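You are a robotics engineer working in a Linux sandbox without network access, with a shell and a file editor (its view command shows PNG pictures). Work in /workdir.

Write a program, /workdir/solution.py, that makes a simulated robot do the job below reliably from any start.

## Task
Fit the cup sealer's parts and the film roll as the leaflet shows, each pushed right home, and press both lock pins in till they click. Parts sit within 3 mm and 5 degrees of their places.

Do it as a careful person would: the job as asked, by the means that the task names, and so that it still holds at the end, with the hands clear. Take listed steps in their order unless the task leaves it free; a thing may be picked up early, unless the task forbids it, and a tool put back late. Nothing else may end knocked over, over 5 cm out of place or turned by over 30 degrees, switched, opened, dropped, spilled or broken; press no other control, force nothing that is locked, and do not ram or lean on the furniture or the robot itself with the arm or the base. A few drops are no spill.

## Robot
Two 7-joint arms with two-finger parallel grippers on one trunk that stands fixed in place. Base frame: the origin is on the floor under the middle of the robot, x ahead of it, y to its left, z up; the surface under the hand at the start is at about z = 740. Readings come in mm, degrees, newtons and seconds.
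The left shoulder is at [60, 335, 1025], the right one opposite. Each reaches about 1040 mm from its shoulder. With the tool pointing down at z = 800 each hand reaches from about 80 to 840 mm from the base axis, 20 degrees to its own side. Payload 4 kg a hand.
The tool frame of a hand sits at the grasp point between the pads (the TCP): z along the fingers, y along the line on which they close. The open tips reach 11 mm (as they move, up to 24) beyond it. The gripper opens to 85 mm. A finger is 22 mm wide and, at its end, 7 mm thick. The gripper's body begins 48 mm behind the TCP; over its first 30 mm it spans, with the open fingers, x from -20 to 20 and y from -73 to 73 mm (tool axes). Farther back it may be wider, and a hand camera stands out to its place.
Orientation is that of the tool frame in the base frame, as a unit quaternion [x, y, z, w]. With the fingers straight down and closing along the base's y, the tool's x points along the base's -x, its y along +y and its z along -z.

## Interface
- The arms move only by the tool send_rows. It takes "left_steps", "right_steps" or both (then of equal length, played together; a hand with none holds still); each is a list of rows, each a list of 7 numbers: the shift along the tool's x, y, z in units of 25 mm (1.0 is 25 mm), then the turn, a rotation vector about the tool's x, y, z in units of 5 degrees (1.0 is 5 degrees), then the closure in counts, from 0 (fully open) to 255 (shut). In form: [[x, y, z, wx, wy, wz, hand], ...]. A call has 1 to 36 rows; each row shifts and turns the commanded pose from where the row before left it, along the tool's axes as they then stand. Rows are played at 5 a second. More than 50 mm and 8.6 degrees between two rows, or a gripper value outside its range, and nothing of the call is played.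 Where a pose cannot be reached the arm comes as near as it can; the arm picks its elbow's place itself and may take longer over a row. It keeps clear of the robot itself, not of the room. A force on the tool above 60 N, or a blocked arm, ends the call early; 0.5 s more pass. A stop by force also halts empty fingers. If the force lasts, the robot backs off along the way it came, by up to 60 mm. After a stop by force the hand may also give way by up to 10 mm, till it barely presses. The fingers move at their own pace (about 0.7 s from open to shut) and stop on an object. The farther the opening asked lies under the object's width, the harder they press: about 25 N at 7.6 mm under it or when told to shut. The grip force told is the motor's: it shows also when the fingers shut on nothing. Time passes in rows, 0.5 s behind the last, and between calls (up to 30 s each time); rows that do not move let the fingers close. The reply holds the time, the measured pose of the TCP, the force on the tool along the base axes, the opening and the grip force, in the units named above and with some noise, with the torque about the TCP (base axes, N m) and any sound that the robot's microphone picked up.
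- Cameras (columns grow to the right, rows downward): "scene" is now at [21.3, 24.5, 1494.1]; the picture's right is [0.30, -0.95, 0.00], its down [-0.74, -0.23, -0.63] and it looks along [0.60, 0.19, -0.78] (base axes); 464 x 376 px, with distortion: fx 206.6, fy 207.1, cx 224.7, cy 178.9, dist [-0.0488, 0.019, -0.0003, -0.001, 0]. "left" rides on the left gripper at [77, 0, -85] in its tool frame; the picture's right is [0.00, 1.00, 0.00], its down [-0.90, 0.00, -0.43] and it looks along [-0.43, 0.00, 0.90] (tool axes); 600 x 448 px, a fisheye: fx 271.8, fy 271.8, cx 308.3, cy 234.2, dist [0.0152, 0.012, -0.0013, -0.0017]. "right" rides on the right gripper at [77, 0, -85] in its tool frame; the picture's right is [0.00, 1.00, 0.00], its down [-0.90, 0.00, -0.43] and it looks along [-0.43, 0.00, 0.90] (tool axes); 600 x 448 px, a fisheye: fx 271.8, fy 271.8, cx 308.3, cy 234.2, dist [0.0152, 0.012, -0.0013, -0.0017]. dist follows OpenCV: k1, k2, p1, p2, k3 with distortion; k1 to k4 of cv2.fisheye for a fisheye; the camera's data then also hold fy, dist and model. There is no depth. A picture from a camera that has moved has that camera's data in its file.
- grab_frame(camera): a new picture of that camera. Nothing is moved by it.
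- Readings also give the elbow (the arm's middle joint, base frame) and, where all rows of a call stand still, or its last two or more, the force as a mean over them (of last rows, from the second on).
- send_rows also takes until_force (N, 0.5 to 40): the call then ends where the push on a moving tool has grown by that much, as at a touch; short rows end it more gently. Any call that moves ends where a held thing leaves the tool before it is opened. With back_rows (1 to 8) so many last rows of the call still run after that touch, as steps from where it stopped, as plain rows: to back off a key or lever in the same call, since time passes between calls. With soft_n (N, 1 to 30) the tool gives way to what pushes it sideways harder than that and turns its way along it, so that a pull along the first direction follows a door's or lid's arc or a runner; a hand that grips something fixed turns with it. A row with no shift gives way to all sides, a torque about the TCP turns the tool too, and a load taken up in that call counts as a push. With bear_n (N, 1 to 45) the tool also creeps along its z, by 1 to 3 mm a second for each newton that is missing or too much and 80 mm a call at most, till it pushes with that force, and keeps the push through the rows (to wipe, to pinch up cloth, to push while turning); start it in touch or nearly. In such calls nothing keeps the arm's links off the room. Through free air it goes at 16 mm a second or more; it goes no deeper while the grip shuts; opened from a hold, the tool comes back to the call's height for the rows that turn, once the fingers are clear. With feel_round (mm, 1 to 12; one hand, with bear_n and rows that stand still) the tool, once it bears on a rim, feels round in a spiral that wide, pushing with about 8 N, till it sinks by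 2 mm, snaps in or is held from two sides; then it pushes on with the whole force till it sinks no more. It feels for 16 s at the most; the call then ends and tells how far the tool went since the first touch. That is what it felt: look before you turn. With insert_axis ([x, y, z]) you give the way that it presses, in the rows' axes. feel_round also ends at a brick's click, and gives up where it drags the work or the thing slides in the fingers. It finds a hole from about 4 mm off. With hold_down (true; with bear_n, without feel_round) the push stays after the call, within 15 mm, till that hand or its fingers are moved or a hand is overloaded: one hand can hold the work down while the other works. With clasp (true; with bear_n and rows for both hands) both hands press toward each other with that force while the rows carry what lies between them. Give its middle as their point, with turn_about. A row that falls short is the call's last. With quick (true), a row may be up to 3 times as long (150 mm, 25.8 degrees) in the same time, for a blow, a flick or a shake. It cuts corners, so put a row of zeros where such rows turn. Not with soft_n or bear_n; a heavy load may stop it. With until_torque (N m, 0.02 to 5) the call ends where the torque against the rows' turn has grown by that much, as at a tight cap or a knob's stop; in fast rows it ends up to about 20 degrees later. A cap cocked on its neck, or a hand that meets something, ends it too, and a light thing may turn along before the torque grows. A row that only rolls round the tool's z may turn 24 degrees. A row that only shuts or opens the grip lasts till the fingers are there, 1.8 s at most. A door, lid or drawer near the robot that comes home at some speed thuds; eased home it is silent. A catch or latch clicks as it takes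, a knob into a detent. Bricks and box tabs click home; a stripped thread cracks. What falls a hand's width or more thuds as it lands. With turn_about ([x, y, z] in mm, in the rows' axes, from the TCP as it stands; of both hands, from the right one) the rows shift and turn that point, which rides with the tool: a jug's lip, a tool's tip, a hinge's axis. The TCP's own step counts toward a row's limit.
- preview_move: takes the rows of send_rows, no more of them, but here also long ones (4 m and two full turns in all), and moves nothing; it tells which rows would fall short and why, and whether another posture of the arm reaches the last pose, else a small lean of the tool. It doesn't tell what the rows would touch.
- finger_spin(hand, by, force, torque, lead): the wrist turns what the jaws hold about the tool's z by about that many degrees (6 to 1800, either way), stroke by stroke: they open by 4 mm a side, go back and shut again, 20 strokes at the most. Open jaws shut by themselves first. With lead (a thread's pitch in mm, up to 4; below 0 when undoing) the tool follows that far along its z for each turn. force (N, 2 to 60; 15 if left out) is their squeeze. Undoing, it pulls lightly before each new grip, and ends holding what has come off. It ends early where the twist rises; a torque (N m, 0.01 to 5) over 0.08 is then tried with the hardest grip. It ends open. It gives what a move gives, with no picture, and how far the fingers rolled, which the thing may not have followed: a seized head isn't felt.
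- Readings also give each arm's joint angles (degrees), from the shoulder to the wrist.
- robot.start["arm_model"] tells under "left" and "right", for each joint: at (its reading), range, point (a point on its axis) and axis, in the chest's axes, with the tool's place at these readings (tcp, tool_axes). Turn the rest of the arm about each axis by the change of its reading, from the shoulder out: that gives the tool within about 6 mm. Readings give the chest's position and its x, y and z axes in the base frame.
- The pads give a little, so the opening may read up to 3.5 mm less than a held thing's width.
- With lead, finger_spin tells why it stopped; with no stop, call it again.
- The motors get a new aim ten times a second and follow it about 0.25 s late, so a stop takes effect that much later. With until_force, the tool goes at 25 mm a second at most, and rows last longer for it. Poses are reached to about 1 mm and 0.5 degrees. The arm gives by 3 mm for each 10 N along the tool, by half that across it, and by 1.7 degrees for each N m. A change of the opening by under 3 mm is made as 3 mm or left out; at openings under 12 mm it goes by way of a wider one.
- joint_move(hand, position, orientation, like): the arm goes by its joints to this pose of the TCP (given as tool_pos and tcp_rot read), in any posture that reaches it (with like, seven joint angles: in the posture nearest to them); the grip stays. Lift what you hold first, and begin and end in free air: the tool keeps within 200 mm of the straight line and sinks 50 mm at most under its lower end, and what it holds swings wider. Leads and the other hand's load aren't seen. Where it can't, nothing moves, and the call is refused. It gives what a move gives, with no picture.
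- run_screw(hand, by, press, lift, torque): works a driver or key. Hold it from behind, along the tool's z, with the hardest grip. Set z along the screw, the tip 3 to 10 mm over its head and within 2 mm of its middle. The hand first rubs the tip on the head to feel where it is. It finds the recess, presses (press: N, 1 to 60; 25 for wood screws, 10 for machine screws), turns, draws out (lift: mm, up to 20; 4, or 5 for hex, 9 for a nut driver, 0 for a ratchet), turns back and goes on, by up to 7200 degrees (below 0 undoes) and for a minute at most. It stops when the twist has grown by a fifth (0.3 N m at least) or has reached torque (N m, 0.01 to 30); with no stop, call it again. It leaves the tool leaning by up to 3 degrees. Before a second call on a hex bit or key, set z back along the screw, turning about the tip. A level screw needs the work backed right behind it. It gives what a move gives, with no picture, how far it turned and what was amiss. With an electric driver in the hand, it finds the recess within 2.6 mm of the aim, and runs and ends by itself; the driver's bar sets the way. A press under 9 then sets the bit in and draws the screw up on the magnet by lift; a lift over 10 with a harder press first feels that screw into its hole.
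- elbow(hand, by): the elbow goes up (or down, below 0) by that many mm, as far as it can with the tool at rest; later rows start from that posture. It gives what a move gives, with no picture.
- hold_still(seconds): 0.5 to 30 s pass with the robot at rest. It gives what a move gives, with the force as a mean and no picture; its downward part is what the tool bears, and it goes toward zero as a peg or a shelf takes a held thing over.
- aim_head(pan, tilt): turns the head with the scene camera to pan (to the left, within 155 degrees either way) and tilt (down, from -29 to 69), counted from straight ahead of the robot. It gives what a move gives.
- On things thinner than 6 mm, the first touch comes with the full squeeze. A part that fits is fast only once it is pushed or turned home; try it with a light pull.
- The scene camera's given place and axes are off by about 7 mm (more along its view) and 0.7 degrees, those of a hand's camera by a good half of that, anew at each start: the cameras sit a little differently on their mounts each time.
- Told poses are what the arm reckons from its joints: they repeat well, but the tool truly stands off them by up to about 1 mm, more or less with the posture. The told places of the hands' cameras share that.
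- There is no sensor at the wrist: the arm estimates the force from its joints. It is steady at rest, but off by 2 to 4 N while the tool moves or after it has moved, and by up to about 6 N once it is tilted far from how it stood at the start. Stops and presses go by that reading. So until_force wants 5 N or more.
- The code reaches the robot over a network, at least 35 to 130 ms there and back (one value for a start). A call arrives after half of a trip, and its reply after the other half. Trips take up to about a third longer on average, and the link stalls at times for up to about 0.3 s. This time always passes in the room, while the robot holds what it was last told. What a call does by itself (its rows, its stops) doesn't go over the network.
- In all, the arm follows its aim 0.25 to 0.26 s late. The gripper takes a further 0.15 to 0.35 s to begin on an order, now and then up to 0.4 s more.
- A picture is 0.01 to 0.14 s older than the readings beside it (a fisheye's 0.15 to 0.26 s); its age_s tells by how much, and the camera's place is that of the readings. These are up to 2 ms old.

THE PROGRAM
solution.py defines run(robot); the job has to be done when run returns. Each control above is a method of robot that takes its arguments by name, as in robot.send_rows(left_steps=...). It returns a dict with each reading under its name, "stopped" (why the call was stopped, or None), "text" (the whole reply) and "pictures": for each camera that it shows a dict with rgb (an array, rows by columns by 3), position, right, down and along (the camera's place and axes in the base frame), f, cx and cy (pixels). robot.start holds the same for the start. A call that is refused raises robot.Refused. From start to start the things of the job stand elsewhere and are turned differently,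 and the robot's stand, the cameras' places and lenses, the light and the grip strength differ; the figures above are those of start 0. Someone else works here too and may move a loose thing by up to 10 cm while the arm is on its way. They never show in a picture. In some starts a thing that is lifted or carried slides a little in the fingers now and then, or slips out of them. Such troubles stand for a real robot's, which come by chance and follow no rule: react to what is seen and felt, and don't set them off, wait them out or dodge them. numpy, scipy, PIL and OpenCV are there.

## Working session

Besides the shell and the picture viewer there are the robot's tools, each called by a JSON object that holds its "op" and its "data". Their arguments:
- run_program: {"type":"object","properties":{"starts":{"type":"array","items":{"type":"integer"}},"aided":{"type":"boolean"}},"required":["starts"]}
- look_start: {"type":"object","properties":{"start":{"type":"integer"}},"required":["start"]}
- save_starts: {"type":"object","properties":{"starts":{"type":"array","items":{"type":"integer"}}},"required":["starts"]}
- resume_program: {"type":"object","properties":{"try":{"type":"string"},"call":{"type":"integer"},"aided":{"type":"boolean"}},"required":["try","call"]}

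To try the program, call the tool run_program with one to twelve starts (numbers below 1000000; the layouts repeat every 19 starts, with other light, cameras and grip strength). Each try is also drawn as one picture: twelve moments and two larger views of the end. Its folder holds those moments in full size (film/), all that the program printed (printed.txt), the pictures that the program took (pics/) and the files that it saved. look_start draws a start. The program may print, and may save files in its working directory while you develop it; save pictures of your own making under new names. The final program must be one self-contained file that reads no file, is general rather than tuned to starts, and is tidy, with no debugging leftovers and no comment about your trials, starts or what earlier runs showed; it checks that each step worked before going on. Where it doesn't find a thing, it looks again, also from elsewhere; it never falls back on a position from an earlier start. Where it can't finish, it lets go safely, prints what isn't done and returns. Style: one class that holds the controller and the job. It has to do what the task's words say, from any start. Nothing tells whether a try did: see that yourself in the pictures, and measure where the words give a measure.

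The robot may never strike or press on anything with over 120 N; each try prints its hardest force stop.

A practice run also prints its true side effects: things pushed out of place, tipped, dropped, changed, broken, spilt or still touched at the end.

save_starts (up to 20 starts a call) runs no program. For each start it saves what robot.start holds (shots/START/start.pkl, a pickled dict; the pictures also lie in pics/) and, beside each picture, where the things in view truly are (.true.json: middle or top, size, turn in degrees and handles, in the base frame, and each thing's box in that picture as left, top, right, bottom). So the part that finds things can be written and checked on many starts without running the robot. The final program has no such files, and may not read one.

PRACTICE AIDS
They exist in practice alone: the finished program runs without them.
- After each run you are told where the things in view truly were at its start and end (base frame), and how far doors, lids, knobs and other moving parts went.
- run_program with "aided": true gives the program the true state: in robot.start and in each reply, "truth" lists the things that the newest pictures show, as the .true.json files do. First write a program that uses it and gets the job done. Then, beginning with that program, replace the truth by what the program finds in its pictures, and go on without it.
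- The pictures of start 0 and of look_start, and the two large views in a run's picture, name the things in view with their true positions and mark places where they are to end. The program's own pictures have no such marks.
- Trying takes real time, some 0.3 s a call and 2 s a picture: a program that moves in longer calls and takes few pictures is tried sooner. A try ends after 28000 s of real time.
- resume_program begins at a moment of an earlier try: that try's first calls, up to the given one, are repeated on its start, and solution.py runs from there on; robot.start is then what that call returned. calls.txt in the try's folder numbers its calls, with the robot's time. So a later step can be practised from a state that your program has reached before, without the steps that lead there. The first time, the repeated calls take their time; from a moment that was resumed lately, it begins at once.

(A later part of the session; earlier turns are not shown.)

View /workdir/runs/023_start228/film.png

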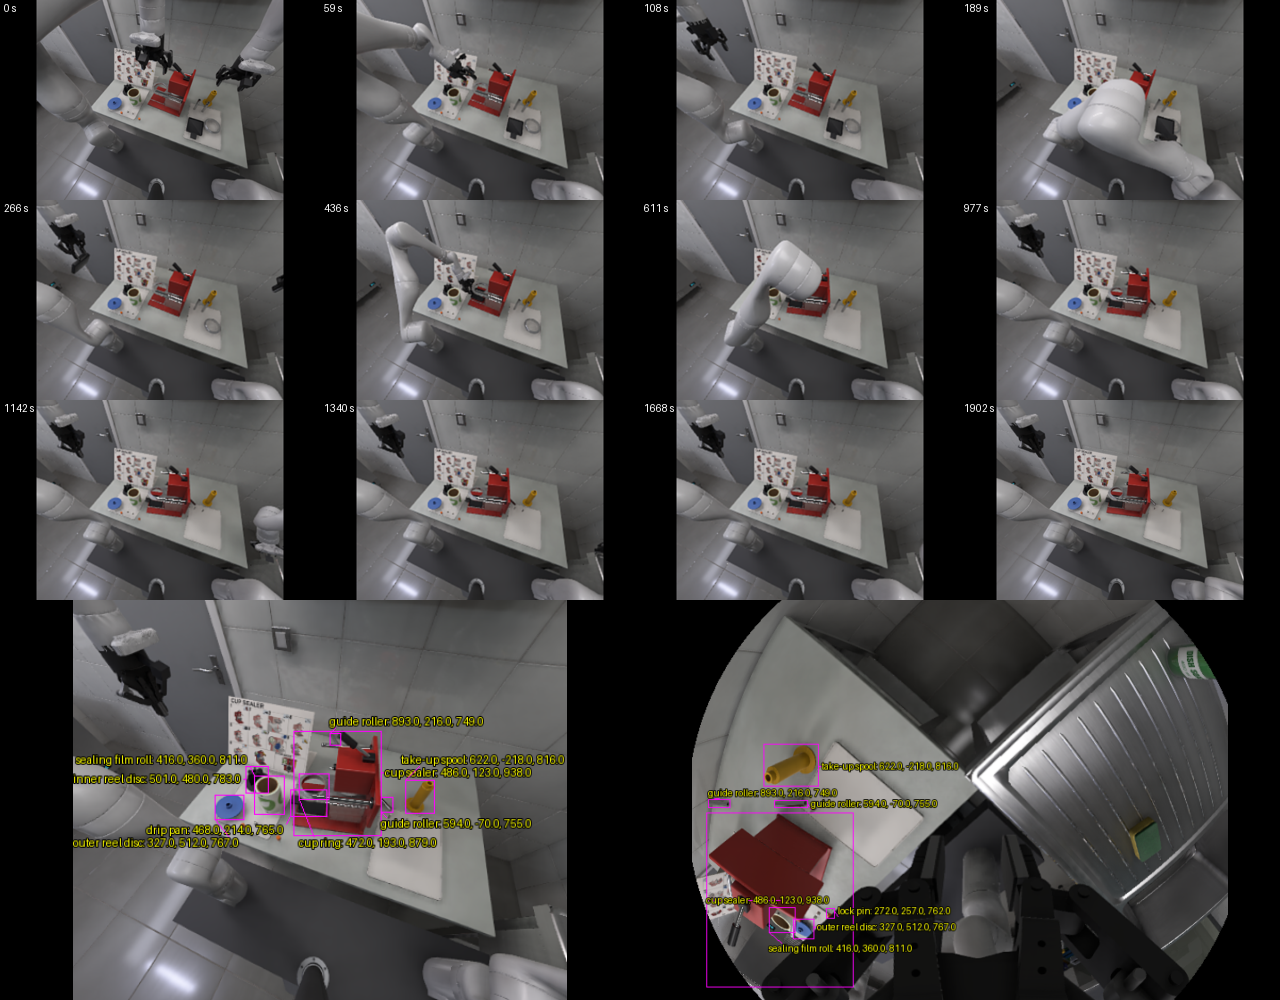

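```bash
cd /workdir/dev; wc -l p*.py; cat p4_job.py
```

```text
   293 p1_geom.py
   404 p2_vis.py
   218 p3_models.py
   309 p4_job.py
   457 p4_old.py
   172 p5_find.py
   612 p6_fit.py
   285 p6_old.py
    15 pick_data.py
  2765 total


# ---------------------------------------------------------------- the controller and the job

TABLE = ((190, 930), (-620, 640))
ROBOT_BODY = [tube(35, (700, 1600), at=(-70, 0, 0))] + [tube(55, (700, 1090), at=(60, y, 0)) for y in (-335, 335)]
# Shelves and walls.
KEEP_OUT = [box((620, 1300), (-700, 700), (1500, 1900)), box((950, 1300), (-1200, 1200), (700, 1900)),
            box((-700, 1300), (-1200, -850), (700, 1900)), box((-700, 1300), (850, 1200), (700, 1900))]
HIGH = 1215.0  # hands at this height clear all that stands on the table
LIFT_OFF = 18.0  # how far the opened fingers draw back along a part's z before they are clear of it
SHOVE = 85.0  # how far a part is pushed along the table when no hand can take it where it is
SLIDE_PUSH, PIN_PUSH = 8.0, 26.0  # newtons; a sideways push much over the first shifts the sealer
OVERVIEWS = ((390, 350), (300, 160), (450, 520), (500, 240))
PROBES = [(0, 0, 0)] * 2 + [r * heading(a) for r in (1, 2) for a in range(0, 360, 60 // r)]
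Plan = namedtuple("Plan", "cost thing hand grasp spin posture")
Paths = namedtuple("Paths", "poses room cost", defaults=[0])  # of the tool, each with its room and an extra cost


class SealerAssembly:
    """Finds the sealer and its parts, plans the arms' moves among them, and fits one part after the other."""

    def __init__(self, robot):
        self.robot, self.now = robot, robot.start
        chest = pose(self.now["chest position"], np.transpose(self.now["chest axes"]))
        self.arms = {hand: arm_from(self.now["arm_model"][hand], chest) for hand in HANDS}
        self.closure = dict.fromkeys(HANDS, 0)
        self.parked = {hand: self.joints(hand) for hand in HANDS}
        self.first_views = {camera: self.view_at(camera, taken) for camera, taken in self.now["pictures"].items()}
        self.mounts = {camera: pose() for camera in HANDS + ("scene",)}  # from cameras' told poses to true ones
        self.held = dict.fromkeys(HANDS)  # a thing with its pose in the tool's frame
        self.sealer = None
        self.sealer_state = "known"  # or "doubtful" when it may have been shifted, or "checked" after a new look
        self.sealer_turned = self.clicked = self.regripped = False
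        self.unseen = []  # the space in which things may stand that are not found yet
        self.fixtures = []
        self.loose = []
        self.lost_at = {}  # for a kind, where a part of it was last known to be before it went missing
        self.first_places = []  # the parts' kinds and poses as they were found
        self.rejected = []  # sightings of parts that a nearer look did not bear out
        self.bumps = {hand: np.zeros((0, 7)) for hand in HANDS}  # postures in which an arm met something unforeseen
        self.fitted = {}  # for a step's name, its part with its pose in the sealer's frame
        self.random = np.random.default_rng(0)

    # ---- readings and plain moves

    def joints(self, hand):
        return np.array(self.now[hand + "_joint angles"], float)

    def tool(self, hand):
        return pose(self.now[hand + "_tool_pos"], Rotation.from_quat(self.now[hand + "_tcp_rot"]).as_matrix())

    def opening(self, hand):
        return float(np.clip(self.now[hand + "_opening"], 0, 85.4))

    def force(self, hand):
        return np.array(self.now[hand + "_contact_force"], float)

    def call(self, control, **arguments):
        self.now = getattr(self.robot, control)(**arguments)
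        self.clicked |= any(sound in str(self.now.get("heard")) for sound in ("snap", "click"))
        for hand, held in self.held.items():
            if held and self.opening(hand) < max(held.width - 5, 0.45 * held.width):
                self.now = self.robot.hold_still(seconds=1)
                if self.opening(hand) > 0.45 * held.width:  # the fingers have caught it again where it is narrower
                    held.width, held.firm = self.opening(hand), False
                    raise RuntimeError(f"the {held.kind} has sunk in the fingers")
                self.held[hand], self.lost_at[held.kind] = None, self.tool(hand)[:2, 3]
                raise RuntimeError(f"the {held.kind} slipped out of the {hand} hand")
        return self.now["stopped"]

    def play(self, hand, poses, **options):
        """Leads the tool through the poses, a row for each; tells why it was stopped, if it was."""
        chain_of_poses = [self.tool(hand)] + list(poses)
        rows = [[*(untwist(inverse(A) @ B) / (25, 25, 25, 5, 5, 5)).tolist(), self.closure[hand]]
                for A, B in zip(chain_of_poses, chain_of_poses[1:])]
        for i in range(0, len(rows), 36):
            if self.call("send_rows", **{hand + "_steps": rows[i:i + 36]}, **options):
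                return self.now["stopped"]
        return None

    def glide(self, hand, goal, step=18.0, **options):
        return self.play(hand, line(self.tool(hand), goal, step, step / 3), **options)

    def nudge(self, hand, offset, step=10.0, **options):
        return self.glide(hand, pose(offset) @ self.tool(hand), step, **options)

    def settle_at(self, hand, goal):
        """Goes to a pose that should lie in free air, and takes up what the arm falls short of it."""
        stops = 0
        for _ in range(4):
            miss = untwist(inverse(self.tool(hand)) @ goal)
            if np.linalg.norm(miss[:3]) < 0.3 and np.linalg.norm(miss[3:]) < 0.2:
                return
            stops += bool(self.glide(hand, goal, 6, until_force=9))
            if stops > 1:
                raise RuntimeError(f"the {hand} hand met something on its way")

    def set_grip(self, hand, opening):
        self.closure[hand] = int(np.clip(round(255 * (1 - opening / 85.4)), 0, 255))
        self.play(hand, [self.tool(hand)])

    # ---- what is in the way

    def bodies(self, without=None):
        """All that stands on the table, as solids with their poses."""
        things = [(PARTS[thing.kind], thing.pose) for thing in self.loose if thing is not without]
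        return self.fixtures + things + self.machine(without)

    def machine(self, without=None):
        if self.sealer is None:
            return []
        return [(SEALER, self.sealer)] + [(PARTS[part.kind], self.sealer @ part.pose)
                                          for part in self.fitted.values() if part is not without]

    def robot_bodies(self, hand, parked=False):
        """The room, the robot's stand and the other arm with its load; without one, that may count as parked."""
        other = HANDS[hand == "left"]
        held = self.held[other]
        q = self.parked[other] if parked and not held else self.joints(other)
        points, _, T = (a[0] for a in joint_frames(self.arms[other], q))
        limbs = ((points[1], points[3], 60), (points[3], points[5], 55), (points[5], points[6], 55),
                 (points[6], T[:3, 3] + 10 * T[:3, 2], 95))
        arm = [([tube(r, (-35, np.linalg.norm(b - a) + 20))], aimed(a, b - a, unit((3, 8, 1)))) for a, b, r in limbs]
        load = [(PARTS[held.kind], T @ held.pose)] if held else []
        return arm + load + [(ROBOT_BODY, pose())] + [([solid], pose()) for solid in KEEP_OUT]

    def arm_room(self, hand, q, parked=False):
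        """The room that postures leave between the arm's links, the things, the table and the robot itself."""
        points, _, T = joint_frames(self.arms[hand], q)
        links, wrist = link_balls(points), carry_balls(T, WRIST_BALLS)
        room = np.minimum(clearance(links, self.bodies() + self.unseen),
                          (links[..., 2] - links[..., 3]).min(1) - TABLE_Z - 15)
        outer = np.concatenate([links[:, 10:], wrist], 1)
        robot = self.robot_bodies(hand, parked)
        room = np.minimum(room, clearance(np.concatenate([links[:, 3:10], outer], 1), robot, 50) - 10)
        upper, outer = links[:, :5, None], outer[:, None, 6:]
        own = np.linalg.norm(upper[..., :3] - outer[..., :3], axis=-1) - upper[..., 3] - outer[..., 3]
        bumped = 3 * np.abs(q[:, None] - self.bumps[hand]).max(2).min(1, initial=90) - 20
        return np.min([room, own.min((1, 2)) - 10, bumped], 0)

    @staticmethod
    def tool_room(balls, poses, bodies, floor=TABLE_Z + 10):
        if not len(poses):
            return np.zeros(poses.shape[:-2])
        balls = carry_balls(poses.reshape(-1, 4, 4), balls)
        room = np.minimum(clearance(balls, bodies), (balls[..., 2] - balls[..., 3]).min(1) - floor)
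        return room.reshape(poses.shape[:-2])

    def balls(self, hand):
        """A hand and what it holds, in the tool's frame."""
        balls, held = hand_balls(self.opening(hand)), self.held[hand]
        return np.vstack([balls, carry_balls(held.pose[None], balls_of(PARTS[held.kind]))[0]]) if held else balls

    def room(self, hand, q):
        """The room that postures leave round the arm, the hand and what it holds."""
        T = joint_frames(self.arms[hand], q)[2]
        room = self.tool_room(self.balls(hand), T, self.bodies() + self.unseen + self.robot_bodies(hand), TABLE_Z)
        return np.minimum(room, self.arm_room(hand, q))

    # ---- planning the arms' moves

    def postures_for(self, hand, paths):
        """For paths of the tool (n, m, 4, 4): the best posture to begin each in, and its cost (inf for none)."""
        arm = self.arms[hand]
        best, costs = np.zeros((len(paths), 7)), np.full(len(paths), np.inf)
        if not len(paths):
            return best, costs
        index, first = postures(arm, paths[:, 0])
        q, room, spare = first, np.full(len(first), 40.0), np.full(len(first), 15.0)
        for k in range(paths.shape[1]):
            if not len(q):
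                return best, costs
            q, miss = follow(arm, q, paths[index, k])
            room, spare = np.minimum(room, self.arm_room(hand, q, True)), np.minimum(spare, slack(arm, q))
            keep = (miss < 3) & (room > 10) & (spare > 0) & (np.abs(q[:, 3]) > 20) & (np.abs(q - first).max(1) < 70)
            index, first, q, room, spare = (a[keep] for a in (index, first, q, room, spare))
        cost = (np.abs(first - self.joints(hand)) @ (0.08, 0.08, 0.07, 0.05, 0.05, 0.05, 0.06) + 0.8 * (40 - room)
                + (15 - spare) + 0.04 * (1450 - joint_frames(arm, q)[0][:, 3, 2]))
        for i in np.argsort(-cost):
            best[index[i]], costs[index[i]] = first[i], cost[i]
        return best, costs

    def route(self, hand, goal, margin):
        """Postures by which the arm gets to a posture, straight from one to the next; None if none are found."""
        arm, ends = self.arms[hand], np.array([self.joints(hand), goal])
        end_room = self.room(hand, ends)

        def free(q):
            """Less than the margin will do only near an end that has less."""
            away = np.abs(q[:, None] - ends).max(2)
            need = np.maximum(end_room, np.minimum(end_room, 0) * np.maximum(1 - away / 8, 0)) - 2 + 0.7 * away
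            return self.room(hand, q) >= np.minimum(need.min(1), margin)

        def clear(a, b):
            """Which straight legs are free, tried at ever finer spacing."""
            good, length = np.ones(len(a), bool), np.abs(b - a).max(1)
            for parts in 2 ** np.arange(1, 9):
                i = np.flatnonzero(good & (length > parts))
                if len(i):
                    q = a[i, None] + (np.arange(1, parts, 2) / parts)[:, None] * (b - a)[i, None]
                    good[i] = free(q.reshape(-1, 7)).reshape(len(i), -1).all(1)
            return good

        def apart(a, b):
            return np.linalg.norm((a[:, None] - b) * (1, 1, 0.8, 0.8, 0.6, 0.6, 0.4), axis=2)

        ways, tried = [[[end]] for end in ends], set()
        for _ in range(10):
            tips = [np.array([way[-1] for way in tree]) for tree in ways]
            spent = [np.array([sum(apart(a[None], b[None])[0, 0] + 10 for a, b in zip(way, way[1:])) for way in tree])
                     for tree in ways]
            total = spent[0][:, None] + spent[1] + 1.5 * apart(*tips)
            pairs = [p for p in zip(*np.unravel_index(np.argsort(total, None), total.shape)) if p not in tried][:150]
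            tried.update(pairs)
            for few in (np.array(pairs[k:k + 25]) for k in range(0, len(pairs), 25)):
                for i, j in few[clear(tips[0][few[:, 0]], tips[1][few[:, 1]])][:1]:
                    return (ways[0][i] + ways[1][j][::-1])[1:]
            for tree, own, far in zip(ways, tips, tips[::-1]):
                parents = self.random.integers(len(own), size=48)
                q = own[parents]
                offsets = self.random.normal(0, 45, (24, 3)) + (-10, 0, 70)
                goals = np.array([pose(offset) for offset in offsets]) @ joint_frames(arm, q[:24])[2]
                toward = far[self.random.integers(len(far), size=24)] - q[24:]
                onward = q[24:] + toward * self.random.random((24, 7)) * 0.6 + self.random.normal(0, 10, (24, 7))
                q = np.vstack([follow(arm, q[:24], goals, 3)[0], onward])
                keep = np.flatnonzero((slack(arm, q) > -4) & (np.abs(q[:, 3]) > 15) & (self.room(hand, q) > margin + 5))
                tree += [tree[parents[i]] + [q[i]] for i in keep[clear(own[parents[keep]], q[keep])]]
        return None

    def travel(self, hand, goal):
        """Takes the arm to a posture round all that is in the way; tells whether it got there."""
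        for _ in range(3):
            way = self.route(hand, goal, 20) or self.route(hand, goal, 10)
            if way is None:
                return False
            if all(self.swing(hand, q) for q in way):
                return True
        return False

    def swing(self, hand, goal, leg=45.0):
        """Goes straight to a posture in legs of some degrees, and in shorter ones where the robot refuses those."""
        start = self.joints(hand)
        length = np.abs(goal - start).max()
        for q in np.linspace(start, goal, int(length / leg) + 2)[1:]:
            T = joint_frames(self.arms[hand], q)[2][0]
            try:
                self.call("joint_move", hand=hand, position=T[:3, 3].tolist(), like=q.tolist(),
                          orientation=Rotation.from_matrix(T[:3, :3]).as_quat().tolist())
            except self.robot.Refused:
                if min(leg, length) < 8 or not self.swing(hand, q, min(leg, length) / 2):
                    return False
            ahead = q - self.joints(hand)
            if self.now["stopped"]:
                bump = q - ahead * max(1 - 14 / (np.abs(ahead).max() + 1e-6), 0)
                self.bumps[hand] = np.vstack([self.bumps[hand], bump])
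            if self.now["stopped"] or np.abs(ahead).max() > 15:
                return False
        return True

    def reach_any(self, hand, goals, costs=0.0):
        """Takes the tool to the best of the poses that it can get to."""
        goals = np.array(goals)
        bodies = self.bodies() + self.unseen + self.robot_bodies(hand)
        free = self.tool_room(hand_balls(self.opening(hand)), goals, bodies) > 25
        q, cost = self.postures_for(hand, goals[free][:, None])
        cost = cost + np.broadcast_to(costs, len(goals))[free]
        return any(np.isfinite(cost[i]) and self.travel(hand, q[i]) for i in np.argsort(cost)[:3])

    def park(self, hand):
        """Takes a hand up and out to its side."""
        side = 1 if hand == "left" else -1
        if side * self.tool(hand)[1, 3] < 480 or self.tool(hand)[2, 3] < HIGH - 20:
            goals = [aimed((x, side * y, HIGH), -Z, heading(a))
                     for x, y in ((330, 560), (420, 520)) for a in range(0, 360, 45)]
            if not self.reach_any(hand, goals):
                raise RuntimeError(f"the {hand} hand finds no way out to the side")
        self.parked[hand] = self.joints(hand)

    # ---- looking

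    def picture(self, camera):
        self.call("hold_still", seconds=0.5)
        return self.view_at(camera, self.robot.grab_frame(camera=camera)["pictures"][camera])

    def view_at(self, camera, taken):
        balls = []
        for hand in HANDS:
            near = np.vstack([finger_balls(self.opening(hand)), PALM_BALLS]) + (0, 0, 0, 2)
            near = near if hand == camera else np.vstack([near, WRIST_BALLS])
            links = link_balls(joint_frames(self.arms[hand], self.joints(hand))[0])[0]
            balls += [carry_balls(self.tool(hand)[None], near)[0], links[:16] if hand == camera else links]
        return view_of(camera, taken, np.vstack(balls), self.tool(camera)[:3, 3] if camera in HANDS else None)

    def eye(self, view):
        return view.pose @ self.mounts[view.camera]

    def view_of_point(self, hand, target, offsets, costs, rolls):
        """A picture of a point, with the camera at one of some offsets from it; None if the hand gets to none."""
        to_tool = turn(X, -12) @ inverse(CAMERA_MOUNT)
        goals = [aimed(target + offset, -offset, cross(offset, Z)) @ turn(Z, roll) @ to_tool
                 for offset in offsets for roll in rolls]
        return self.picture(hand) if goals and self.reach_any(hand, goals, np.repeat(costs, len(rolls))) else None

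    def view_from(self, hand, target, way, distance, rolls=range(0, 360, 45)):
        """A picture of a point from about that way and distance, or None."""
        across = unit(cross(way, Z))
        offsets = [distance * unit(unit(way) + lean) for lean in (0, 0.25 * Z, 0.25 * across, -0.25 * across, 0.6 * Z)]
        return self.view_of_point(hand, target, offsets, (0, 15, 20, 20, 35), rolls)
```

```bash
cd /workdir/dev; cat p6_fit.py | head -420
```

```text
    # ---- keeping track of things

    def track(self, thing, views, before):
        """Measures a loose thing anew and gives how clearly the last picture shows it.

        If that is much less clearly than before, the thing counts as missing."""
        upright, reaches = thing.pose[2, 2] > 0.9, (14, 8, 5, 3, 2)
        if thing.kind == "pin" and not upright and not before:
            self.find_shank(thing, views)
        floor = lowest(thing.kind, thing.pose) - BASE_Z * self.over_base(middle_of(thing))
        solids = PARTS[thing.kind][2 * (upright and thing.kind == "pin"):]  # its shank then mirrors the table
        tries = [(self.refine(thing, solids, views, reaches, drop, 0.5, 0.2), 0.015 * abs(drop) / len(views))
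                 for drop in (floor - TABLE_Z, floor - TABLE_Z - TRAY_FLOOR)]
        if not (upright and thing.kind in ("roller", "pin")):
            tries.append((self.refine(thing, solids, views, reaches, 0, 2, 2), 0.15))
        T, fit = max(tries, key=lambda one: agreement(one[0][1]) - one[1])[0]
        if agreement(fit, -1) < max(0.28, 0.5 * before) and fit.points[-1] > 12:
            self.reject(thing)
            raise RuntimeError(f"the {thing.kind} is no longer where it was seen")
        thing.pose = T
        return agreement(fit, -1)

    def find_shank(self, pin, views):
        """Finds out which way a fallen pin lies; from afar only its knob shows, which looks alike from all sides."""
        knob, tries = carry(pin.pose, KNOB), []
        for bonus, T in [(0.03, pin.pose)] + [(0, T) for T in FALLEN["pin"]]:
            pin.pose = pose(knob - carry(T, KNOB)) @ T
            T, fit = self.refine(pin, PARTS["pin"], views, (8, 4, 2), 0, 3, 0.2)
            tries.append((agreement(fit) + bonus, T))
        pin.pose = max(tries, key=lambda one: one[0])[1]

    def side_views(self, hand, thing):
        """Pictures of a fallen part from its sides: only so does its height show."""
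        middle, across = middle_of(thing), unit(cross(thing.pose[:3, 2] + 0.01 * X, Z))
        sides = (0, 90, 180, 270) if thing.kind == "pin" else (180, 0)
        views = [self.view_from(hand, middle, carry(turn(Z, side), across) + 1.4 * Z, 230) for side in sides]
        return [view for view in views if view]

    def forget(self, thing):
        self.loose = [other for other in self.loose if other is not thing]

    def reject(self, thing):
        self.forget(thing)
        self.rejected.append(thing)
        self.lost_at.setdefault(thing.kind, thing.pose[:2, 3])

    def doubt_sealer(self):
        self.sealer_state = "doubtful"
        raise RuntimeError("the sealer may have been shifted")

    def track_sealer(self, views, load=()):
        """Measures the sealer anew, for pushes may shift it; gives its pose as these pictures' arm reckons it."""
        fit = self.fit_sealer(views, self.sealer, (0.6, 0.6, 0.4, 0.05, 0.05, 0.12), (6, 4, 3, 2), load)
        least = 0.5 if self.fitted else 0.4
        if self.sealer_state == "checked":
            least = 0.25 * (fit.points.max() > 100)
        if max(agreement(fit, i) for i in range(len(views))) < least:
            self.doubt_sealer()
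        seen = self.sealer @ twist(fit.x)
        self.sealer = self.sealer @ twist(fit.x * (1, 1, 0, 0, 0, 1))
        return seen

    def load(self, hand, side_views=()):
        held, into_tool = self.held[hand], inverse(self.tool(hand))
        eyes = [CAMERA_MOUNT @ self.mounts[hand]] + [into_tool @ self.eye(view) for view in side_views]
        others = [(solids, into_tool @ T) for solids, T in self.bodies()]
        return Load(eyes, PARTS[held.kind], held.pose, held.grasp.hold, others)

    def look_across(self, hand):
        """A picture of a held part by the other hand, as nearly along the way from pad to pad as can be; or None."""
        held, other, T = self.held[hand], HANDS[hand == "left"], self.tool(hand)
        marks = carry(T @ held.pose, balls_of(PARTS[held.kind])[:, :3])
        middle, own = marks.mean(0), carry_balls(T[None], self.balls(hand)[:len(hand_balls(0))])[0]
        own = np.vstack([own, link_balls(joint_frames(self.arms[hand], self.joints(hand))[0])[0]])
        offsets, costs = [], []
        for way in (heading(a, rise) for a in range(0, 360, 20) for rise in (0, 20, 40, 60)):
            for distance in (260, 340, 430) if abs(way @ T[:3, 1]) > 0.55 else ():
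                eye = middle + distance * way
                hidden = behind_balls(own, eye, marks)
                for solids, place in self.bodies():
                    hidden |= blocked(solids, carry(inverse(place), eye), carry(inverse(place), marks))
                if hidden.mean() < 0.6:
                    offsets.append(distance * way)
                    costs.append(100 * (1 - abs(way @ T[:3, 1]) + hidden.mean()) + distance / 4)
        view = self.view_of_point(other, middle, offsets, costs, range(0, 360, 90))
        self.park(other)
        return view

    def track_held(self, hand, view):
        """Measures anew how the held part sits in the fingers, and gives its slide since the last look.

        Where the hand's own camera leaves a doubt, the other hand looks at it too."""
        held = self.held[hand]
        if held.kind == "pin" and not held.doubted:  # too small and shiny to be seen well, it goes in by touch
            return np.zeros(7)
        least = {"pan": 7, "pin": 2}.get(held.kind, 3)
        slide, clear = seek_slide([view], self.load(hand), least)
        if held.doubted or clear < 0.3 or (slide.any() and (clear < 0.6 or held.kind == "roller")):
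            side, held.doubted = self.look_across(hand), False
            if side:
                slide, clear = seek_slide([view, side], self.load(hand, [side]), least)
        if clear < (0.35 if slide.any() else 0.2):
            if self.regripped or held.kind == "pin":
                return np.zeros(7)
            held.firm = False
            raise RuntimeError(f"the {held.kind} is not to be made out between the fingers")
        held.pose = slid(self.load(hand), slide).pose
        return slide

    # ---- planning a step

    def pick_paths(self, thing, grasp):
        """The tool's ways down to a thing for each of its turns, and the room that the hand has on them."""
        ends = np.array([thing.pose @ turn(Z, spin) @ grasp.pose for spin in spins_of(thing.kind, thing.pose)])
        paths = np.array([shift(z=z) @ ends for z in (100, 70, 40, 20, 0)]).swapaxes(0, 1)
        floor = lowest(thing.kind, thing.pose)
        room = np.minimum(self.tool_room(finger_balls(grasp.opening), paths, self.bodies(thing), floor - 12),
                          self.tool_room(BODY_BALLS, paths, self.bodies())).min(1)
        return Paths(paths, np.where(self.tool_room(finger_balls(grasp.width), ends, [], floor) > 0, room, -1))

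    def fit_paths(self, step, way, short, grip, opening, part=None):
        """The tool's ways to a part's place and off it again for each of its turns, and the room on them."""
        end = way[-1] + step.out * (short - step.out @ way[-1])
        corners = [pose(offset) for offset in (*way, end, end + LIFT_OFF * step.home[:3, 2])]
        shifts = corners[:1] + [T for A, B in zip(corners, corners[1:]) for T in line(A, B, 30)]
        places = self.sealer @ np.array(shifts) @ step.home
        paths = np.array([places @ turn(Z, spin) @ grip for spin in FIT_SPINS[step.kind]])
        bodies = self.bodies(part)
        beside = bodies[:-len(self.machine(part))]
        room = np.full(len(paths), self.tool_room(balls_of(PARTS[step.kind]), places, beside, 0).min())
        for k in range(len(places) - 1, -1, -1):
            left = room > 2
            room[left] = np.min([room[left], self.tool_room(BODY_BALLS, paths[left, k], bodies),
                                 self.tool_room(finger_balls(opening), paths[left, k], bodies) + 3], 0)
        if step.kind != "roll":
            return Paths(paths, room)
        lever = cross(carry(places[0], PARTS["roll"][0].middle) - paths[:, 0, :3, 3], paths[:, 0, :3, 1])[:, 2]
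        return Paths(paths, room, 0.05 * np.maximum(np.abs(lever) - 25, 0) ** 2)  # its weight twists it in the pads

    def best_of(self, hand, groups, least=5):
        """For groups of paths: each group's best path as its cost, its index and its posture."""
        paths, room, extra = (np.concatenate(a) for a in zip(*((g.poses, g.room, g.cost + 0 * g.room) for g in groups)))
        free = room > least
        q, cost = np.zeros((len(paths), 7)), np.full(len(paths), np.inf)
        q[free], cost[free] = self.postures_for(hand, paths[free])
        cost = (cost + extra + 3 * np.maximum(16 - room, 0)).reshape(len(groups), -1)
        return [(c.min(), c.argmin(), qs[c.argmin()]) for c, qs in zip(cost, q.reshape(len(groups), -1, 7))]

    def picks(self, thing):
        """The best way to pick a thing for each hand and each of its grasps, by their indices, that allow of one."""
        grasps, spins = GRASPS[thing.kind], spins_of(thing.kind, thing.pose)
        paths = [self.pick_paths(thing, grasp) for grasp in grasps]
        return {(hand, i): Plan(grasps[i].cost + cost, thing, hand, grasps[i], spins[k], q)
                for hand in HANDS for i, (cost, k, q) in enumerate(self.best_of(hand, paths)) if np.isfinite(cost)}

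    def plans(self, step):
        """The ways in which a hand can pick one of the loose parts for a step and then fit it, best first."""
        things, grasps = [thing for thing in self.loose if thing.kind == step.kind], GRASPS[step.kind]
        picks, found = [(i, plan) for thing in things for (_, i), plan in self.picks(thing).items()], []
        gone = things[0] if len(things) == 1 else None
        for way, short, extra in approaches(step):
            paths = {i: self.fit_paths(step, way, short, grasps[i].pose, slack_grip(grasps[i]), gone)
                     for i in dict(picks)}
            for hand in HANDS:
                tried = sorted({i for i, plan in picks if plan.hand == hand})
                bests = self.best_of(hand, [paths[i] for i in tried]) if tried else ()
                costs = {i: best[0] + extra for i, best in zip(tried, bests)}
                found += [plan._replace(cost=plan.cost + costs[i]) for i, plan in picks
                          if plan.hand == hand and np.isfinite(costs[i])]
            if found and min(plan.cost for plan in found) < 90:
                break
        return sorted(found, key=lambda plan: plan.cost)

    # ---- handling a part

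    def pick(self, plan):
        """Goes down to a loose part, watching it on the way, grips it and lifts it."""
        thing, hand, grasp = plan.thing, plan.hand, plan.grasp
        self.park(HANDS[hand == "left"])
        self.set_grip(hand, grasp.opening)
        views = self.side_views(hand, thing) if thing.pose[2, 2] < 0.9 else []
        if not self.travel(hand, plan.posture):
            raise RuntimeError(f"the {hand} hand finds no way to the {thing.kind}")
        above, clear = self.tool(hand), 0
        try:
            for height in (45, 14, 0):
                views.append(self.picture(hand))
                clear = self.track(thing, views, clear)
                goal = thing.pose @ turn(Z, plan.spin) @ grasp.pose
                change = untwist(inverse(above) @ shift(z=100) @ goal)
                if np.linalg.norm(change[:3]) > 14 or np.linalg.norm(change[3:]) > 8:
                    raise RuntimeError(f"the {thing.kind} stands otherwise than planned for")
                self.settle_at(hand, shift(z=height) @ goal)
            self.set_grip(hand, 0)
            if not max(grasp.width - 4, 0.5 * grasp.width) < self.opening(hand) < grasp.width + 4:
                self.reject(thing)
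                self.set_grip(hand, grasp.opening)
                raise RuntimeError(f"the fingers did not close on the {thing.kind} as they should")
            self.forget(thing)
            self.held[hand] = SimpleNamespace(
                kind=thing.kind, width=self.opening(hand), grasp=grasp, pose=inverse(grasp.pose),
                origin=thing.pose @ turn(Z, plan.spin), posture=plan.posture, firm=True, doubted=False)
            self.lost_at = {kind: spot for kind, spot in self.lost_at.items() if kind in self.missing()}
            settling = fit_load([self.picture(hand)], self.load(hand), (0.7, 0.7, 0.2, 0.1), (4, 3, 2))
            self.held[hand].pose = slid(self.load(hand), settling * (thing.kind != "pin")).pose
        finally:
            self.nudge(hand, 40 * Z, 8)
            self.nudge(hand, Z * max(above[2, 3] - self.tool(hand)[2, 3], 0), 15)
        if self.track_held(hand, self.picture(hand))[1] > (3.5 if thing.kind in ("outer disc", "ring") else 6):
            self.held[hand].firm = False
            raise RuntimeError(f"the {thing.kind} has sunk in the fingers")

    def let_go(self, hand, away, sag=0.0):
        """Opens the fingers, follows the part down as far as it may sag, and draws them back."""
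        held, self.held[hand] = self.held[hand], None
        self.set_grip(hand, slack_grip(held.grasp))
        if sag:
            self.nudge(hand, -sag * Z, 2)
        self.nudge(hand, LIFT_OFF * away, 5)

    def put_back(self, hand):
        """Sets the held part down where it was taken from."""
        held, self.regripped = self.held[hand], True
        grasp = held.grasp._replace(pose=inverse(held.pose), opening=slack_grip(held.grasp))
        paths = self.pick_paths(SimpleNamespace(kind=held.kind, pose=held.origin), grasp)
        cost, i, posture = self.best_of(hand, [paths], 2)[0]
        spin, posture = (spins_of(held.kind, held.origin)[i], posture) if np.isfinite(cost) else (0, held.posture)
        if not self.travel(hand, posture):
            raise RuntimeError(f"the {hand} hand finds no way to put the {held.kind} back")
        above = self.tool(hand)
        self.track_held(hand, self.picture(hand))
        goal = held.origin @ turn(Z, spin) @ inverse(held.pose)
        self.glide(hand, shift(z=85) @ goal, 6, until_force=9)
        rim = {"roller": PEG, "pin": SOCKET}.get(held.kind, 0) * (held.origin[2, 2] > 0.9)
        if not self.press(hand, goal, Z, PEG + 7, 4, 8) and rim:
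            self.settle_at(hand, shift(z=PEG + 7) @ goal)
            self.enter(hand, goal, Z, rim)
        for pace in (2, 1):
            self.press(hand, goal, Z, -8, pace, 6)
        self.loose.append(SimpleNamespace(kind=held.kind, pose=held.origin @ turn(Z, spin)))
        self.let_go(hand, Z)
        self.glide(hand, above, 12)

    def rearrange(self, step, thing):
        """Moves a loose part so that it can be picked for its step: turned round, or to where its like stood."""
        was, picks = thing.pose, self.picks(thing)
        places = [was] + [T for kind, T in self.first_places if kind == thing.kind]
        for T in [T for place in places for T in (place, turned_round(thing.kind, place))][1:]:
            thing.pose = T
            free = self.tool_room(balls_of(PARTS[thing.kind]), T[None], self.bodies(thing), 0)[0] > 3
            pairs = [(picks[key], put) for key, put in self.picks(thing).items() if key in picks] if free else []
            useful, thing.pose = pairs and self.plans(step), was
            if useful:
                pick, put = min(pairs, key=lambda pair: pair[0].cost + pair[1].cost)
                self.pick(pick)
                self.held[pick.hand].origin, self.held[pick.hand].posture = T @ turn(Z, put.spin), put.posture
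                return self.put_back(pick.hand)

    def shoves(self, thing):
        """Paths on which the shut fingers push a part along the table to where there is more room round it."""
        balls, bodies, fingers = balls_of(PARTS[thing.kind]), self.bodies(thing), finger_balls(0)
        spots, middle, found = carry_balls(thing.pose[None], balls)[0], middle_of(thing), []
        middle[2] = lowest(thing.kind, thing.pose) + (25 if thing.pose[2, 2] < -0.9 else 6)
        offsets, along = spots[:, :3] - middle, np.degrees(np.arctan2(thing.pose[1, 2], thing.pose[0, 2]))
        for way in (heading(along + a) for a in range(0, 360, 30)):
            moved = np.array([pose(way * share * SHOVE + 3 * Z) @ thing.pose for share in (0.3, 0.6, 1)])
            goal, aside = middle + SHOVE * way, cross(way, Z)
            on_table = (np.abs(goal[:2] - np.mean(TABLE, 1)) < np.ptp(TABLE, axis=1) / 2 - 80).all()
            if not on_table or self.tool_room(balls, moved, bodies, 0).min() < -3:
                continue
            cost = 30 * self.random.random() - clearance(chain(goal + 30 * Z, goal + 200 * Z, 20)[None], bodies, 120)[0]
            rear = (spots[:, 3] - offsets @ way)[np.abs(offsets @ aside) < 12 + spots[:, 3]].max()
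            for gap, side in ((12, 0), (24, 0), (16, -5), (16, 5)):
                start, end = middle - way * (rear + gap) + side * aside, goal - way * rear + side * aside
                corners = [start + 45 * Z, start + 20 * Z, *np.linspace(start, end, 4), end + 45 * Z]
                paths = np.array([pose(corner) @ TIPTOES for corner in corners]).swapaxes(0, 1)
                paths = paths[self.tool_room(BODY_BALLS, paths, bodies).min(1) > 8]
                paths = paths[self.tool_room(fingers, paths[:, :3], [(PARTS[thing.kind], thing.pose)], 0).min(1) > 2]
                room = self.tool_room(fingers, paths, bodies, 0).min(1) + 2
                found += [(path, r, cost + 4 * abs(side) + max(16 - r, 0)) for r, path in zip(room, paths) if r > 5]
        best = sorted(found, key=lambda one: one[2] + 25 * self.random.random())[:200]
        return Paths(*map(np.array, zip(*best))) if best else None

    def dislodge(self, step, thing):
        """Looks closely at a part that no hand can take and, if that holds, shoves it into the open or topples it."""
        hand = HANDS[bool(thing.pose[1, 3] < self.sealer[1, 3])]
        self.park(HANDS[hand == "left"])
        views = self.side_views(hand, thing)
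        if views:
            self.track(thing, views, 0)
        if self.plans(step):
            return
        paths = self.shoves(thing)
        chosen = paths and self.bring_hand([paths], HOOKS[:1])
        if not chosen:
            return self.reject(thing)
        hand, path = chosen[0], paths.poses[chosen[2]]
        self.forget(thing)
        self.lost_at[thing.kind] = path[-2, :2, 3]
        try:
            self.settle_at(hand, path[2])
            if self.glide(hand, path[-2], 4, until_force=9):
                self.glide(hand, path[-2], 2, until_force=7)
        finally:
            self.nudge(hand, 45 * Z, 8)

    def place(self, hand, step):
        """Brings the held part before its place, lines it up by sight, slides it on and lets go.

        Tells whether it was felt to come home; None if it slid in the fingers and was drawn back."""
        held, options = self.held[hand], []
        for way, short, extra in approaches(step):
            paths = self.fit_paths(step, way, short, inverse(held.pose), slack_grip(held.grasp))
            cost, i, q = self.best_of(hand, [paths], 2)[0]
            options.append((cost + extra, way, short, FIT_SPINS[step.kind][i], q))
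        for cost, way, short, spin, posture in sorted(options, key=lambda option: option[0]):
            if np.isfinite(cost) and self.travel(hand, posture):
                break
        else:
            raise RuntimeError(f"the {hand} hand finds no way to the place of the {step.name}")
        sealer, views, trail, entered = self.sealer, [], [self.tool(hand)], False
        free = way[:-1] if step.kind == "pan" else way

        def goal(offset):
            return sealer @ pose(offset) @ step.home @ turn(Z, spin) @ inverse(held.pose)

        try:
            for offset in (*free[1:], free[-1]):
                views.append(self.picture(hand))
                was, plain = held.pose, step.kind != "pan" or len(views) == 1  # the ring holder then hides the pan
                if plain and self.track_held(hand, views[-1]).any():
                    if step.kind == "pan":
                        trail = [trail[0] @ was @ inverse(held.pose)]
                    return None
                sealer = self.track_sealer(views, [(PARTS[held.kind], T @ held.pose) for T in trail])
                self.settle_at(hand, goal(offset))
                trail.append(self.tool(hand))
            home, out = goal((0, 0, 0)), sealer[:3, :3] @ step.out
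            if step.kind == "pan":
                entered = self.lay_down(hand, goal(way[-1] * (1, 1, 0)))
            else:
                entered = self.enter(hand, home, out, step.travel)
            if not entered:
                raise RuntimeError(f"the {step.kind} does not find its way in")
            felt = self.slide_home(hand, step, home, out, short)
            left = self.short_of(hand, home, out) * (not felt)
            least, most = SAFELY_ON.get(step.kind, (-np.inf, step.travel - 25))
            if not (least < left < most and self.borne(hand)) and self.draw_back(hand, trail[-1]):
                raise RuntimeError(f"the {step.kind} does not go in as it should")
            if step.kind == "pan" and abs(held.grasp.pose[0, 3]) > 20:
                self.centre(hand, sealer[:3, 0] * np.sign(held.grasp.pose[0, 3]))
            self.fitted[step.name] = SimpleNamespace(kind=step.kind, pose=pose(max(left, 0) * step.out) @ step.home)
            self.let_go(hand, sealer[:3, :3] @ step.home[:3, 2], 3.5 * (step.kind == "roll"))
            trail = [goal(way[0])]
            if left < -6 and step.kind != "pin":
                self.doubt_sealer()
            return felt
        except RuntimeError:
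            held.doubted = self.sealer_state != "doubtful"
            if entered and not self.held[hand] and step.name not in self.fitted:  # slipped out, but perhaps still on
                left = np.clip(self.short_of(hand, home, out), 0, step.travel)
                self.fitted[step.name] = SimpleNamespace(kind=step.kind, pose=pose(left * step.out) @ step.home)
            raise
        finally:
            for T in trail[::-1]:
                self.glide(hand, T, 12)

    def borne(self, hand):
        """Tells whether the sealer bears the held part: a roller may pass beside its shaft, a pin beside its hole."""
        kind, start = self.held[hand].kind, self.tool(hand)
        if kind != "roller" and (kind != "pin" or self.clicked):
            return True
        way = -Z if kind == "roller" else -self.sealer[:3, 1]
        stopped = self.nudge(hand, 10 * way, 1, until_force=7) or (self.tool(hand) - start)[:3, 3] @ way < 5
        self.glide(hand, start, 3)
        return bool(stopped)

    def centre(self, hand, side):
        """Centres a pan held at one side by feeling for the rail there, lest its other side stay on top of a rail."""
        start = self.tool(hand)
        if not self.nudge(hand, 14 * side, 0.7, until_force=5):
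            self.glide(hand, start, 3)
            raise RuntimeError("the pan is not between its rails")
        self.nudge(hand, -0.7 * side)

    def draw_back(self, hand, goal):
        """Takes the held part out again, unless it sticks so that the sealer would come along."""
        return not all(self.glide(hand, goal, 3, until_force=7) for _ in range(3))

    def short_of(self, hand, home, out):
        return (self.tool(hand)[:3, 3] - home[:3, 3]) @ out

    def press(self, hand, home, out, short, pace, limit):
        """Moves against the way out till the tool is so far short of home; tells whether a force stopped it first."""
        left = self.short_of(hand, home, out) - short
        return left > 0.5 and bool(self.nudge(hand, -left * out, pace, until_force=limit))

    def enter(self, hand, home, out, rim):
        """Gets the held part past the rim that lies so far short of home; if it meets that, it tries all round."""
        spacing, depth, enough = (1.3, 12, 7) if self.held[hand].kind == "pin" else (2.5, 7, 5)
        across = aimed((0, 0, 0), out, X + Z)[:3, :3] * spacing
        for i, probe in enumerate(PROBES):
            if i > 1:
                self.nudge(hand, 3.5 * out)
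                self.glide(hand, pose(across @ probe + out * max(self.short_of(hand, home, out), rim - 2)) @ home, 4)
            stopped = self.press(hand, home, out, rim - depth, 1 if i else 1.5, 6)
            if not stopped or self.short_of(hand, home, out) < rim - enough:
                return True
        return False

    def lay_down(self, hand, down):
        """Lowers the held pan between its rails till it just clears the base."""
        if not self.enter(hand, down, Z, RAIL_Z - BASE_Z):
            return False
        self.press(hand, down, Z, -4, 1, 5)
        self.nudge(hand, 0.7 * Z)
        return True

    def ease(self, hand, unloaded):
```

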